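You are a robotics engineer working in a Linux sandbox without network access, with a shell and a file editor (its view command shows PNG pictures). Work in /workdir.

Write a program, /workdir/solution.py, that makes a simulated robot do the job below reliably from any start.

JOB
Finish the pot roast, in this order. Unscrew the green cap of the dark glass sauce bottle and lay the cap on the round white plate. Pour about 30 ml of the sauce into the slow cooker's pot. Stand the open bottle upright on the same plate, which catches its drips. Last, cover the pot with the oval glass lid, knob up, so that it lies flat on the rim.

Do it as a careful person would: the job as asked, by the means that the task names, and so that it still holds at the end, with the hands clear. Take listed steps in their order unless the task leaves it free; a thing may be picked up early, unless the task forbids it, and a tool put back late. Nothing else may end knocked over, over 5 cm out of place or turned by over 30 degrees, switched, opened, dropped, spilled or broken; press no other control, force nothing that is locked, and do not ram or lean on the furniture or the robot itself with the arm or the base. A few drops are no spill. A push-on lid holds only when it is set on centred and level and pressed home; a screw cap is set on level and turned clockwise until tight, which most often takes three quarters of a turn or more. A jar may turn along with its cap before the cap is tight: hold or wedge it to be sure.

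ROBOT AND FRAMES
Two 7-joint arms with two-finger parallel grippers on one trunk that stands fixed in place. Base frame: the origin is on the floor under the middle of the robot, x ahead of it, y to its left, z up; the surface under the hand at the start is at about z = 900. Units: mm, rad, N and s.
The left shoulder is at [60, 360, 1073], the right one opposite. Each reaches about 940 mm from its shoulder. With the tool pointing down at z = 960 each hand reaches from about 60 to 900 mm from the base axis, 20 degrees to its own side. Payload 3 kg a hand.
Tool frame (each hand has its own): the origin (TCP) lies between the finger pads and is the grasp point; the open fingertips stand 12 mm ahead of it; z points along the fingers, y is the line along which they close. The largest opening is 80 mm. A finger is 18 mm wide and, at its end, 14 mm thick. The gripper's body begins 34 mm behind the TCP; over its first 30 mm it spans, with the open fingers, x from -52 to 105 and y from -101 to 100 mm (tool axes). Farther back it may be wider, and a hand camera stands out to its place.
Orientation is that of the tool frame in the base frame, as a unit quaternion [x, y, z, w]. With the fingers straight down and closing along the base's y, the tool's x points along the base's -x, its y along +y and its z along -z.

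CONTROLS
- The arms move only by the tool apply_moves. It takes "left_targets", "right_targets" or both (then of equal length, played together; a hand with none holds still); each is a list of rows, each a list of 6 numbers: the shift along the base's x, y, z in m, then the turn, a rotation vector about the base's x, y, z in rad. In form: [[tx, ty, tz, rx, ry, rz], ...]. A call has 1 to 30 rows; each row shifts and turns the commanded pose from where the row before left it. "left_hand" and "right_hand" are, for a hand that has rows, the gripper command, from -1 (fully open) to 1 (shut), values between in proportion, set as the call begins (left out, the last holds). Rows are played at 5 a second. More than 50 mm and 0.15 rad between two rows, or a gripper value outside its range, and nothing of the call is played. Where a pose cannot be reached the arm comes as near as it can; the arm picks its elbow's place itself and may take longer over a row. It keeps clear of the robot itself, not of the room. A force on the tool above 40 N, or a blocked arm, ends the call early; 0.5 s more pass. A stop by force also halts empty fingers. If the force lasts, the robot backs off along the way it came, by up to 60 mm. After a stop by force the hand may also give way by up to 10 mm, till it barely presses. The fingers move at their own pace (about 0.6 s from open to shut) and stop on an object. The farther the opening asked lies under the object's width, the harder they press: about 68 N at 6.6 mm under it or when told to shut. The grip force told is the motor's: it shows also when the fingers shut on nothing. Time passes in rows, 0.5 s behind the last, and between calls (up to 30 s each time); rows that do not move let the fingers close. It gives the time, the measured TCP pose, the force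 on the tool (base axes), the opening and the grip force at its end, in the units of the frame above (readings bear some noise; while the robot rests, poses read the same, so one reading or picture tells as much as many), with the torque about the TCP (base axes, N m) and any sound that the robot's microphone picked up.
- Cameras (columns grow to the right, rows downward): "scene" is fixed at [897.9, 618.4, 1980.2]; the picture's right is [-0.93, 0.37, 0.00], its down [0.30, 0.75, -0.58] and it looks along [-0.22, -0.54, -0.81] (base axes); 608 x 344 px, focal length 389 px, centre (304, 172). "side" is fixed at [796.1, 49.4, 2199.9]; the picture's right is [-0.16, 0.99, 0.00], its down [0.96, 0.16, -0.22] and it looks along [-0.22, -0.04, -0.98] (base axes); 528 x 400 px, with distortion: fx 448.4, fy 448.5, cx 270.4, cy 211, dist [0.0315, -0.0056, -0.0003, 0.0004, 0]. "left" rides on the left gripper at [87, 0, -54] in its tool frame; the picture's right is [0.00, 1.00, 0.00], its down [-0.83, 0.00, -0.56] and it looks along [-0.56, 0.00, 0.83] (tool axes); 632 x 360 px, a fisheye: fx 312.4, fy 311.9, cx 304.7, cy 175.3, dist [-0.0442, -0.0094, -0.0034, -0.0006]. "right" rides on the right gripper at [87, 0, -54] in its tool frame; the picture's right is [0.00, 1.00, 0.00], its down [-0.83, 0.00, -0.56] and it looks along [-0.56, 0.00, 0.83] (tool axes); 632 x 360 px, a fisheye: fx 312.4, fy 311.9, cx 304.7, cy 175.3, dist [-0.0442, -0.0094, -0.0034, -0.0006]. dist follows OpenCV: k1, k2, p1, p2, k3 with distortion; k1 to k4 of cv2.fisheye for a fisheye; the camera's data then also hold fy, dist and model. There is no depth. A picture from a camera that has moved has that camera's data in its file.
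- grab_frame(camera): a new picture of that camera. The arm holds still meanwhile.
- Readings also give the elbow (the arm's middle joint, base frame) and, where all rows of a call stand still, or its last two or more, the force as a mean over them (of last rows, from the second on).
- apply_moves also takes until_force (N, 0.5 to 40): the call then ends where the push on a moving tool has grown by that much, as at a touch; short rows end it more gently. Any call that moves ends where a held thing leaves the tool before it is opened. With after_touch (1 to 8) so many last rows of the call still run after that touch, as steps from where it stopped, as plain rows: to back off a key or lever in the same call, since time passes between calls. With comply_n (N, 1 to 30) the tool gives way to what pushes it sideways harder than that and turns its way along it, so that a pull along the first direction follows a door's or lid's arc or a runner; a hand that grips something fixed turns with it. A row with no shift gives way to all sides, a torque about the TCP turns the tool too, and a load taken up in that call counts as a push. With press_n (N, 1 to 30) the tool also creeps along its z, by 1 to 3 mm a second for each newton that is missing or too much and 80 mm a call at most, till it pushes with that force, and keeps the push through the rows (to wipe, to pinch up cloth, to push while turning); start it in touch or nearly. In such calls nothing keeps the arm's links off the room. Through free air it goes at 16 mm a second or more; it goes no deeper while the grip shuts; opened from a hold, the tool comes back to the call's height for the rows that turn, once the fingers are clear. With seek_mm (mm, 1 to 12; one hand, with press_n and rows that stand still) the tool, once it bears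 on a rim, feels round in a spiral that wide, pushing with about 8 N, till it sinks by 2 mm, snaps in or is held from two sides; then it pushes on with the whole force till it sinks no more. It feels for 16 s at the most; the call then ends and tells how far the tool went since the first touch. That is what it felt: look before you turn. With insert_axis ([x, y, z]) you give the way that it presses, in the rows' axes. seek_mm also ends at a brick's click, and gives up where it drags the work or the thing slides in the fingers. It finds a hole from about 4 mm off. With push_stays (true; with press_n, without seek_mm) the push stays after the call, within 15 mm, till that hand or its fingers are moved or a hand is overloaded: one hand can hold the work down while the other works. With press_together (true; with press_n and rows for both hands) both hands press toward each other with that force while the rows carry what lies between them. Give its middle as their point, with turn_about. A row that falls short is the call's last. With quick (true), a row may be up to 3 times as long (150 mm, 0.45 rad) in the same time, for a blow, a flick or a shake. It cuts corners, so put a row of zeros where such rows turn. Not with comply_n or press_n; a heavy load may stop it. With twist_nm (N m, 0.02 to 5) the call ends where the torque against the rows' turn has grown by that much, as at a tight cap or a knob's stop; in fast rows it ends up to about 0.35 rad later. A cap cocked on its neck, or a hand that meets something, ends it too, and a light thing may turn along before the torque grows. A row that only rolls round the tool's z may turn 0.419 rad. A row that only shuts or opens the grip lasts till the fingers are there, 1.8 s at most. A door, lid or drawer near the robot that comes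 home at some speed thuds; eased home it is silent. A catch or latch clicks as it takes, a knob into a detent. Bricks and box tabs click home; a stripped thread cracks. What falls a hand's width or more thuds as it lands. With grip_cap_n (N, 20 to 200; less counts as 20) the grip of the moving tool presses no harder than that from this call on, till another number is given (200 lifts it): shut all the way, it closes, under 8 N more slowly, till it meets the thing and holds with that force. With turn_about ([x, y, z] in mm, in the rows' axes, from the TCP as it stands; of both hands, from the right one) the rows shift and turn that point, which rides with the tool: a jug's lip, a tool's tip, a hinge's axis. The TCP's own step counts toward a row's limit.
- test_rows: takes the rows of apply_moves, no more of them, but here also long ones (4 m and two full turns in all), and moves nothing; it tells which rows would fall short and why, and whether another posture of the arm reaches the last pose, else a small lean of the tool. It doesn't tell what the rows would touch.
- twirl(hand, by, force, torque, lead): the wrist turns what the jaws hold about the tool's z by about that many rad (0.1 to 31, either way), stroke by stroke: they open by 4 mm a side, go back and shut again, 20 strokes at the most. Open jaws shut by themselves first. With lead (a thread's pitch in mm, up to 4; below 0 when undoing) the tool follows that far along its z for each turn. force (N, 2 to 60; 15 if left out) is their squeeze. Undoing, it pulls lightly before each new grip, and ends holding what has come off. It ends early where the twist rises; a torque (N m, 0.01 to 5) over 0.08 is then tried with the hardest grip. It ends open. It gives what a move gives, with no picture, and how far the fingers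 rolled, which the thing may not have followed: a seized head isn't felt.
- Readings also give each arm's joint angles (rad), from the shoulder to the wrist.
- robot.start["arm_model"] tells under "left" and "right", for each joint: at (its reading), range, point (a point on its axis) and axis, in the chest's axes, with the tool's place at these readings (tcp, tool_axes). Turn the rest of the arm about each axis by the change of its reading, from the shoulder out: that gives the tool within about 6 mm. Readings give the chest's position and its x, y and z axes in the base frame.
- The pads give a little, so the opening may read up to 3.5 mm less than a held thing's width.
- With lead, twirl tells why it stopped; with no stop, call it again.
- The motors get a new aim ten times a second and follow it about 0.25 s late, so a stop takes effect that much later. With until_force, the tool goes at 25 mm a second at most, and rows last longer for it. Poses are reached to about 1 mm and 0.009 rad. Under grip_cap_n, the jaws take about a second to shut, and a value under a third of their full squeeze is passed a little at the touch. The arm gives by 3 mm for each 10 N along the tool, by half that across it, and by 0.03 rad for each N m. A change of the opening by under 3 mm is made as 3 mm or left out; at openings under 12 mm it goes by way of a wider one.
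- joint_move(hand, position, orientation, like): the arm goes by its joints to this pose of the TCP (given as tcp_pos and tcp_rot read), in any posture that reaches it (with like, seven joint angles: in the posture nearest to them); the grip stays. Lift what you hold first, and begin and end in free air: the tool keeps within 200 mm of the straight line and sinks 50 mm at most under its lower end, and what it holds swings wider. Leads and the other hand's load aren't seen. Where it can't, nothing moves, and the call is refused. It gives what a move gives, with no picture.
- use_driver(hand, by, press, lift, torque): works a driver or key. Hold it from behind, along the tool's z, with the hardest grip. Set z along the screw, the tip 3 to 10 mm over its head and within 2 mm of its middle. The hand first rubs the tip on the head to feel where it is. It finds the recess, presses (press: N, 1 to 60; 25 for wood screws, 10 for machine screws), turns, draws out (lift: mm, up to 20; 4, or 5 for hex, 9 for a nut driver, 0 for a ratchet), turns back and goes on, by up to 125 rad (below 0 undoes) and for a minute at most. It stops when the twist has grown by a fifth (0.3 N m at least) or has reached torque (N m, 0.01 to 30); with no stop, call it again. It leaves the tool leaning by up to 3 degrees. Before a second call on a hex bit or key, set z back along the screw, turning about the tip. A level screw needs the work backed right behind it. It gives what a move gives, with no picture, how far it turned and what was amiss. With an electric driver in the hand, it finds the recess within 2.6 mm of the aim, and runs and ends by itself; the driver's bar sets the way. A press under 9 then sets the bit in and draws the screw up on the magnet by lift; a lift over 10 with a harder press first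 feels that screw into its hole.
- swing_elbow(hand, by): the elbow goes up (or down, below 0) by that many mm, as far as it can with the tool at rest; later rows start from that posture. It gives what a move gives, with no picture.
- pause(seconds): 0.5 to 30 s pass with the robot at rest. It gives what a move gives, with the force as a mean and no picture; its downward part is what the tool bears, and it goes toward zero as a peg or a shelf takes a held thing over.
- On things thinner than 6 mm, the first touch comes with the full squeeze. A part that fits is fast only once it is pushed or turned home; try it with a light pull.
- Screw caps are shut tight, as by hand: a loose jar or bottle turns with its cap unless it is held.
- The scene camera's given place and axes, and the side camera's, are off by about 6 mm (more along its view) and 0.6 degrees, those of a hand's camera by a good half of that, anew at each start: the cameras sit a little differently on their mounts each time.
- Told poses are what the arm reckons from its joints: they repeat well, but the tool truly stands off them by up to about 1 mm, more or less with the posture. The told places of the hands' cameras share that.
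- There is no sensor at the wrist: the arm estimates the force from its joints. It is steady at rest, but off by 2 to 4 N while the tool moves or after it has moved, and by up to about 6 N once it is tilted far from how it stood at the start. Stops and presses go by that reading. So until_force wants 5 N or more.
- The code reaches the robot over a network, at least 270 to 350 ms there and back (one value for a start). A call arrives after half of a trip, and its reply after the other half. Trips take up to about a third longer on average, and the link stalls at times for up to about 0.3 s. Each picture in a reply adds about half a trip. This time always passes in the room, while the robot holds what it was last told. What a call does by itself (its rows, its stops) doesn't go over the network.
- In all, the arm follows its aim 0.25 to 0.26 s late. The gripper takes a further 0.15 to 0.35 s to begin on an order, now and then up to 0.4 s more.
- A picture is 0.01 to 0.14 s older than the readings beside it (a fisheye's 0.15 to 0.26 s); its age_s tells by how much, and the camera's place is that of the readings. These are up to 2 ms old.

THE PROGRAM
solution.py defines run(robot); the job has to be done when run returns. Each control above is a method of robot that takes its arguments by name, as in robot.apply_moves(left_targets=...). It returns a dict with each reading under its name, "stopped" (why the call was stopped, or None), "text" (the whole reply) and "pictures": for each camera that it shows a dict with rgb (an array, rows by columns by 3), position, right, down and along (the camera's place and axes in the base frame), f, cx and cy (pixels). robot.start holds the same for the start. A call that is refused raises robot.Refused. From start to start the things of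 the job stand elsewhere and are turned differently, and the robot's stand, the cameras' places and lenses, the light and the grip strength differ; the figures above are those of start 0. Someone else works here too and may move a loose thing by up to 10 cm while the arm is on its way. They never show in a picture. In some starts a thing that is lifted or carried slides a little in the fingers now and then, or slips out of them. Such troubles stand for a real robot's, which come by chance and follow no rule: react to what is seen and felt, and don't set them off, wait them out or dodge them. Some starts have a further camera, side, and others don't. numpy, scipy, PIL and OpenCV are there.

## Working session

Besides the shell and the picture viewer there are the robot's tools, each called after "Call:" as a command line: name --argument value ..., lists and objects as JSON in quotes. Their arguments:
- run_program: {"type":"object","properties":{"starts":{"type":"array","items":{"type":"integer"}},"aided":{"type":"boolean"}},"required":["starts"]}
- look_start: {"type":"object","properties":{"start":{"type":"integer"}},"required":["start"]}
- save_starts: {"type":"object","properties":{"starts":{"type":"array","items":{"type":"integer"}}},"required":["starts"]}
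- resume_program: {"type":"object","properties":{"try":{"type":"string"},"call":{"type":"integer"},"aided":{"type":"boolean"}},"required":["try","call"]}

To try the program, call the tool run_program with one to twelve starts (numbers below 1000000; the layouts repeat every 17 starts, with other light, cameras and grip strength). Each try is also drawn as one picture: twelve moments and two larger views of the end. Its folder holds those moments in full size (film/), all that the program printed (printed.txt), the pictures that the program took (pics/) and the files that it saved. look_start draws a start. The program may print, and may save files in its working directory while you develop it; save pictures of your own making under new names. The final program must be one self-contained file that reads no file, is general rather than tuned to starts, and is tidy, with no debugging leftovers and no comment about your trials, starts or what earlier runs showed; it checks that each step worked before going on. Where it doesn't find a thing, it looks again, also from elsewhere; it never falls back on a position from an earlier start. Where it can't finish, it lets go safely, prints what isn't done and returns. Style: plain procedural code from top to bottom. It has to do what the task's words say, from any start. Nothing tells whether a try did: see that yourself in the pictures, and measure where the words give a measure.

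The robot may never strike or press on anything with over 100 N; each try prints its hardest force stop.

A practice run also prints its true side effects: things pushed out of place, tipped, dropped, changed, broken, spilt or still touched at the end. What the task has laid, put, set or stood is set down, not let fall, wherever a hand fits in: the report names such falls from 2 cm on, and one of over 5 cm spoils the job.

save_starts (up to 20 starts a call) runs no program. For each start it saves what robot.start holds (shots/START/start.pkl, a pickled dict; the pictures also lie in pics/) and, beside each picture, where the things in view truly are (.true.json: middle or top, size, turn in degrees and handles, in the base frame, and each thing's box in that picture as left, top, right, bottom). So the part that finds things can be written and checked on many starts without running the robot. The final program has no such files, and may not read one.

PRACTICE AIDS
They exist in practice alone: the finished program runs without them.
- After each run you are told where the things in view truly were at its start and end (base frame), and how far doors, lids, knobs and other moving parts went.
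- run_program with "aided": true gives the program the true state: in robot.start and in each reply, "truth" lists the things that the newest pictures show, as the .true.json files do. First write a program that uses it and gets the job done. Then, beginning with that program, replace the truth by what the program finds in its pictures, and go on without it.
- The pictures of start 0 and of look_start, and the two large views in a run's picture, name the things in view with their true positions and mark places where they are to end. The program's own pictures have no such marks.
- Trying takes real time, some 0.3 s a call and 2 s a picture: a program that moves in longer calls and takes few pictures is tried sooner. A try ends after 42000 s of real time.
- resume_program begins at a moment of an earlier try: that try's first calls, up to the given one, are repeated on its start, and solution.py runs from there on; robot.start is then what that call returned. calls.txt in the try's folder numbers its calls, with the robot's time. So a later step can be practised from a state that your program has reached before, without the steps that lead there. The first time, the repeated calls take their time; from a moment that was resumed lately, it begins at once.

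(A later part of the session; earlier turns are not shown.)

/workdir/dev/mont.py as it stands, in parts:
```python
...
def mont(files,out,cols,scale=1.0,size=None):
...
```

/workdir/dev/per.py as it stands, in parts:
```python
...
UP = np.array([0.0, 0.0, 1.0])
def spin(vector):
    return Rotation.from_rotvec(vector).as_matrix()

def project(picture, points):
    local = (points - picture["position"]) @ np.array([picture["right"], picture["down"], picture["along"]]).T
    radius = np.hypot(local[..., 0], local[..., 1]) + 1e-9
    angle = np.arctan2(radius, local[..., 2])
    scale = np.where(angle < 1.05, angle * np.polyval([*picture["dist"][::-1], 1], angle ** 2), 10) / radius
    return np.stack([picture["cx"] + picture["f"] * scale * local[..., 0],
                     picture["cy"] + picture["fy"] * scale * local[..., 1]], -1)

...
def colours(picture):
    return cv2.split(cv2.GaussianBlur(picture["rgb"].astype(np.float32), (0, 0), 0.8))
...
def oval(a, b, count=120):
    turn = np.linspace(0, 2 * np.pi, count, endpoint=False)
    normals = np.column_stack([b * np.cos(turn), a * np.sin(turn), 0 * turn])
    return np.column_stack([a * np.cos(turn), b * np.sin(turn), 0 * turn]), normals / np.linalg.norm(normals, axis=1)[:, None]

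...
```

View /tmp/v/a.png

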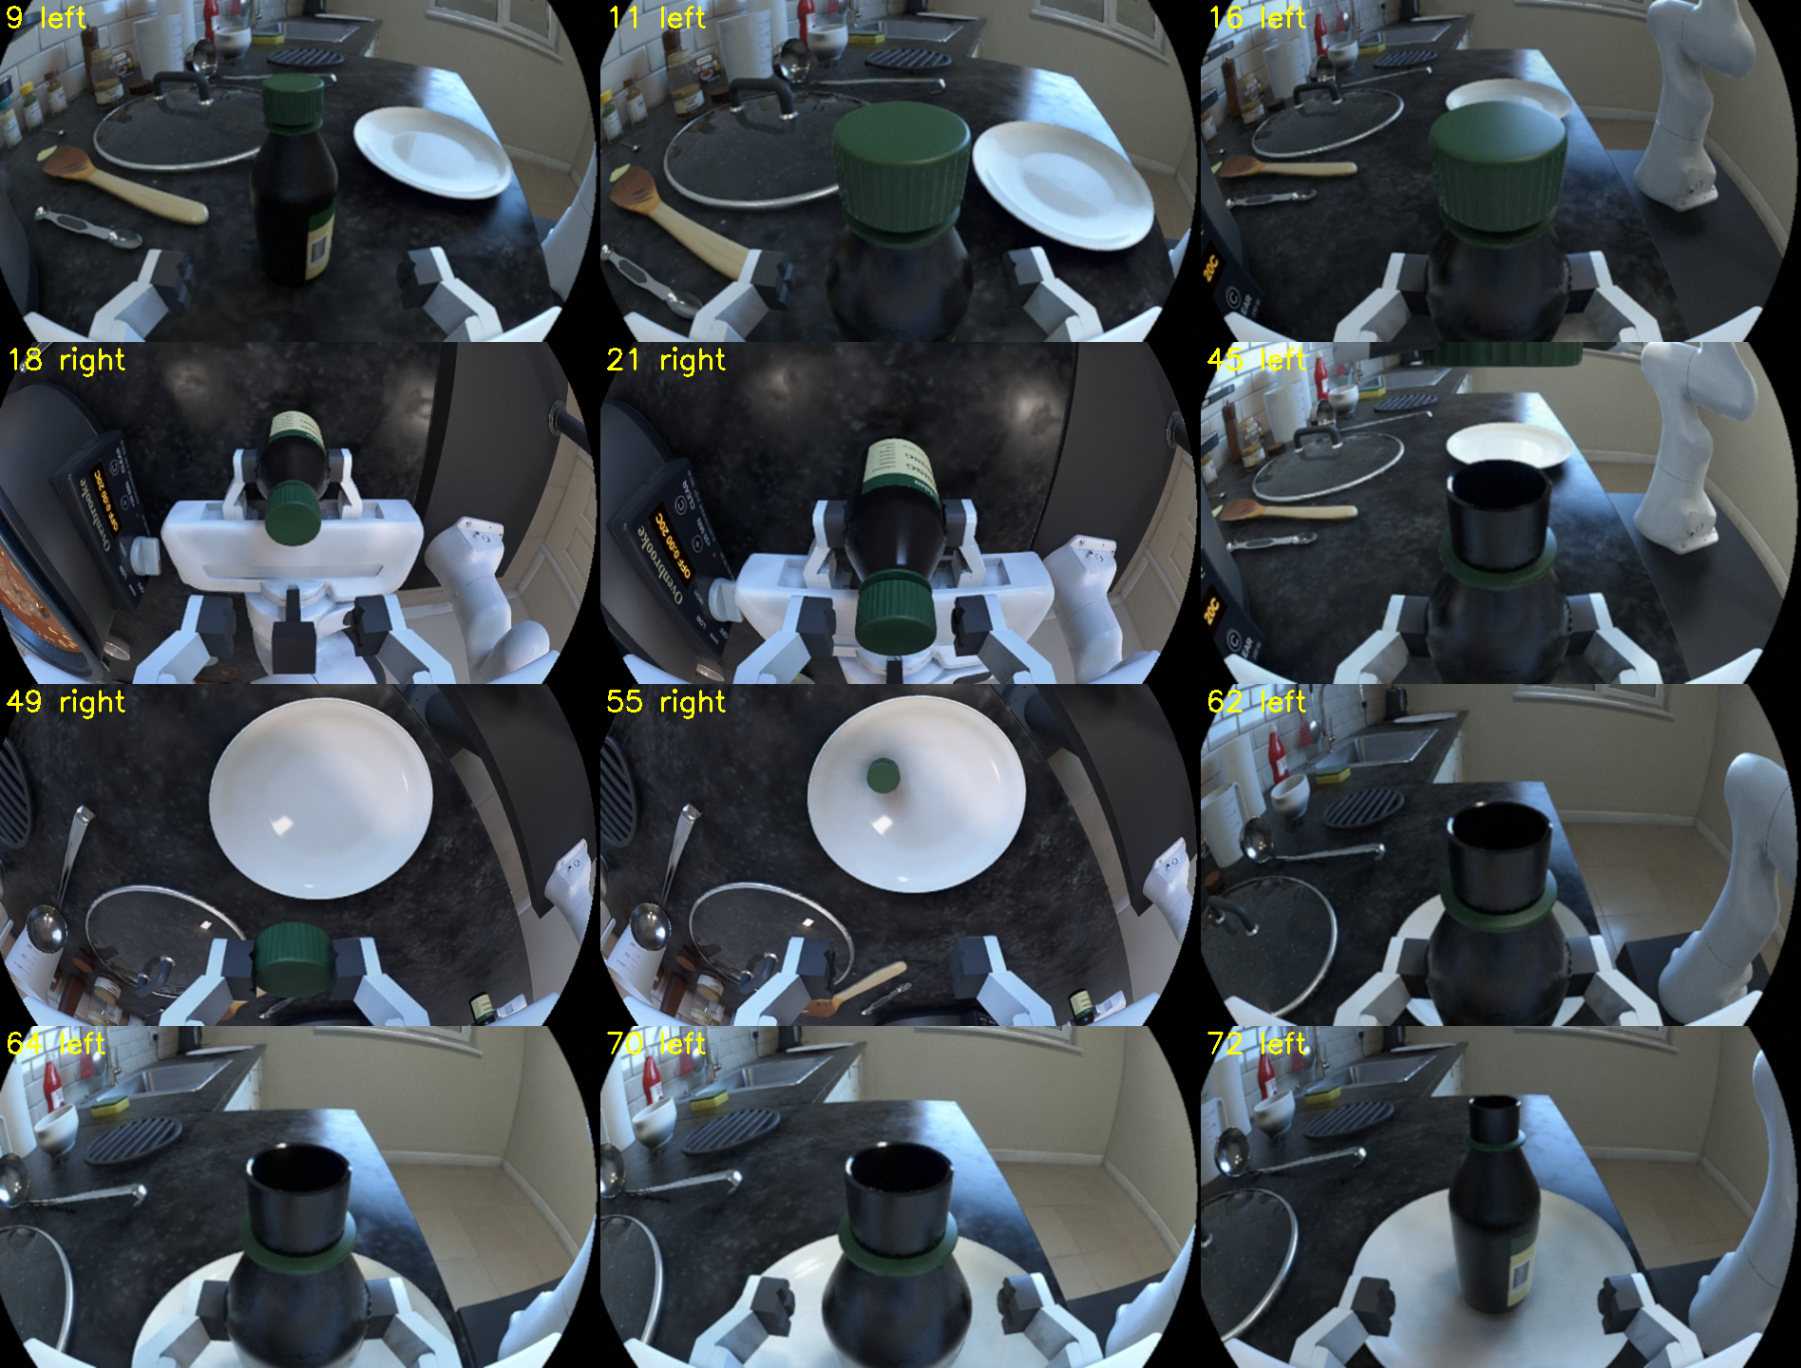

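```bash
cd /workdir; python - <<'E'
import sys; sys.path.insert(0,'/workdir/dev')
from per import *; from data import *; from mont import mont
ims=[]
for r,ns in [('012_start1',(7,11,16,18,45,59,69,73)),('013_start10',(7,9,16,18,45,58,64,72)),('013_start11',(7,9,16,18,45,58,64,72))]:
    L={e['n']:e for e in log(r)}
    for n in ns:
        p=L[n]['pic']; R,G,B=cv2.split(cv2.GaussianBlur(p['rgb'].astype(np.float32),(0,0),1.2))
        v=np.minimum(G-(R+B)/2,G-R)/(G+15)
        i=p['rgb'][:,:,::-1].copy(); i[v>0.07]=(0,160,255); i[v>0.11]=(0,255,0)
        ims.append(i[40:300,200:420])
mont(ims,'/tmp/v/a.png',8,1)
E
```

```text
(no output)
```

View /tmp/v/a.png

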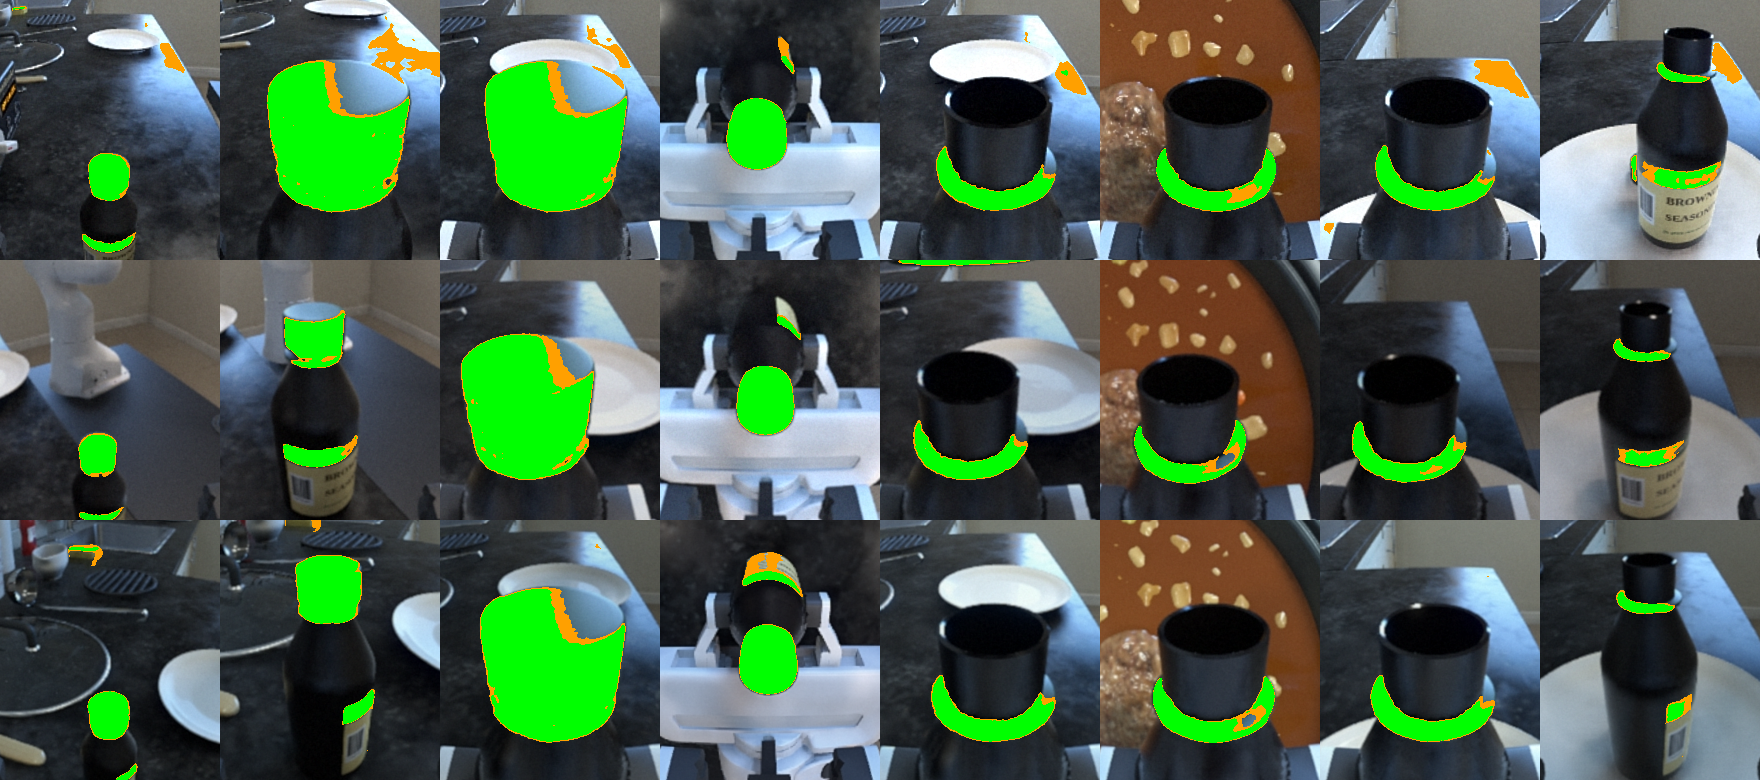

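```bash
cd /workdir; cat > /tmp/cal2.py <<'E'
import sys; sys.path.insert(0,'/workdir/dev')
from per import *; from data import *
np.set_printoptions(precision=2,suppress=True,linewidth=170)
ERR=np.array([[-3.05,-0.94,-3.03,-6.14,-0.54,-1.4],[2.85,3.05,1.39,-1.93,10.47,1.07],[3.39,-2.57,-5.,-2.93,7.98,0.69],[1.96,-1.44,-2.51,-0.72,-0.8,-0.53],[-2.27,-2.39,-1.11,-3.77,-1.16,4.75],[-0.79,-0.87,-0.61,-9.33,-0.51,2.69]])
def corrected(picture, error):
    frame = np.column_stack([picture["right"], picture["down"], picture["along"]])
    right, down, along = (frame @ spin(error[3:] / 1000)).T
    return dict(picture, position=picture["position"] + frame @ error[:3], right=right, down=down, along=along)
def green(p):
    r,g,b=colours(p); return np.minimum(g-(r+b)/2,g-r)/(g+15)*5
def model(rs):
    return np.vstack([oval(r,r,48)[0]+z*UP for r,z in rs])
obs=[]
for ri,(r,ns,no) in enumerate([('012_start1',(7,9,11,16,18),(45,67,69)),('013_start10',(7,9,11,16,18),(45,62,64,72)),('013_start11',(7,9,11,16,18),(45,62,64,72))]):
    L={e['n']:e for e in log(r)}
    for n in ns+no:
        e=L[n]; p=corrected(e['pic'],ERR[2*ri+(e['cam']=='right')]); foot=C(e['all']['browning sauce bottle'])-63*UP
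        M=model([(17,131),(17,105)] if n in ns else [(17,113),(17,105)])
        m=np.zeros(p['rgb'].shape[:2],np.uint8); cv2.fillConvexPoly(m,cv2.convexHull(project(p,M+foot).astype(np.int32)),1)
        px=np.argwhere(m&(green(p)>.5))[:,::-1]
        t=np.linspace(0,2*np.pi,32,endpoint=False) if n in ns else np.linspace(0,np.pi,17)
        D=np.array([np.cos(t),np.sin(t)]); obs.append((p,foot,n in ns,D,(px@D).max(0)+.3,ri,n))
def res(x,split=False):
    out=[]
    for k,(p,foot,cap,D,s,ri,n) in enumerate(obs):
        M=model([(x[0],x[1]),(x[0],x[2]),(x[3],x[4]),(x[3],x[5])] if cap else [(x[3],x[4]),(x[3],x[5])])
        f=foot+x[6+3*k:9+3*k]
        out.append(((project(p,M+f)@D).max(0)-s)*np.linalg.norm(f+115*UP-p['position'])/312)
    return out if split else np.r_[np.concatenate(out),x[6:]*.15,(x[:6]-x0[:6])*.05]
x0=np.r_[14,129,113,14,110,108,np.zeros(3*len(obs))]
s=least_squares(res,x0,loss='cauchy',f_scale=.25); print(s.x[:6])
for k,(o,r) in enumerate(zip(obs,res(s.x,True))): print(o[5:],s.x[6+3*k:9+3*k],np.median(abs(r)).round(2),(abs(r)<.6).mean().round(2))
E
python /tmp/cal2.py
```

```text
Still running in the background as job /tmp/bash_jobs.1000/fc22590d4f82 (pid 2845).
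```

```bash
kill -- -$(cat /tmp/bash_jobs.1000/fc22590d4f82/pid); cd /workdir; export OMP_NUM_THREADS=1 OPENBLAS_NUM_THREADS=1; sed -i "s/loss='cauchy',f_scale=.25)/loss='soft_l1',f_scale=.15,max_nfev=25,diff_step=None)/" /tmp/cal2.py; timeout 200 python /tmp/cal2.py
```

```text
[ 13.63 130.21 112.99  13.72 109.65 109.63]
(0, 7) [ 0.61  0.62 -0.1 ] 0.24 0.88
(0, 9) [-0.08  0.9   0.39] 0.3 0.66
(0, 11) [0.71 1.   0.25] 0.15 0.84
(0, 16) [0.69 1.21 0.41] 0.17 0.84
(0, 18) [ 0.02 -0.52  0.82] 0.13 1.0
(0, 45) [0.23 0.92 0.75] 0.07 1.0
(0, 67) [0.69 1.37 0.59] 0.08 1.0
(0, 69) [0.81 1.84 0.93] 0.06 1.0
(1, 7) [-1.13 -1.58 -1.98] 0.33 0.88
(1, 9) [-4.05 -4.94 -3.79] 0.45 0.62
(1, 11) [-1.   -0.55 -0.98] 0.26 0.81
(1, 16) [-0.34 -0.58 -0.23] 0.22 0.81
(1, 18) [ 0.41 -1.44 -0.71] 0.14 1.0
(1, 45) [-0.53  0.57 -0.04] 0.03 1.0
(1, 62) [-0.78 -0.01  0.06] 0.11 1.0
(1, 64) [-0.16  0.44  0.82] 0.06 1.0
(1, 72) [-0.1  -2.88 -1.26] 0.21 0.82
(2, 7) [-2.51  7.6   8.7 ] 0.18 0.94
(2, 9) [-0.19  1.59  0.78] 0.22 0.97
(2, 11) [-0.02  0.99  0.72] 0.12 0.97
(2, 16) [ 0.95 -0.58  0.07] 0.16 0.78
(2, 18) [-0.43  0.12  0.06] 0.13 1.0
(2, 45) [0.55 1.14 1.53] 0.04 1.0
(2, 62) [1.03 1.06 1.84] 0.04 1.0
(2, 64) [1.1  1.13 1.44] 0.06 1.0
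(2, 72) [ 0.46 -3.52 -1.9 ] 0.21 0.82
```

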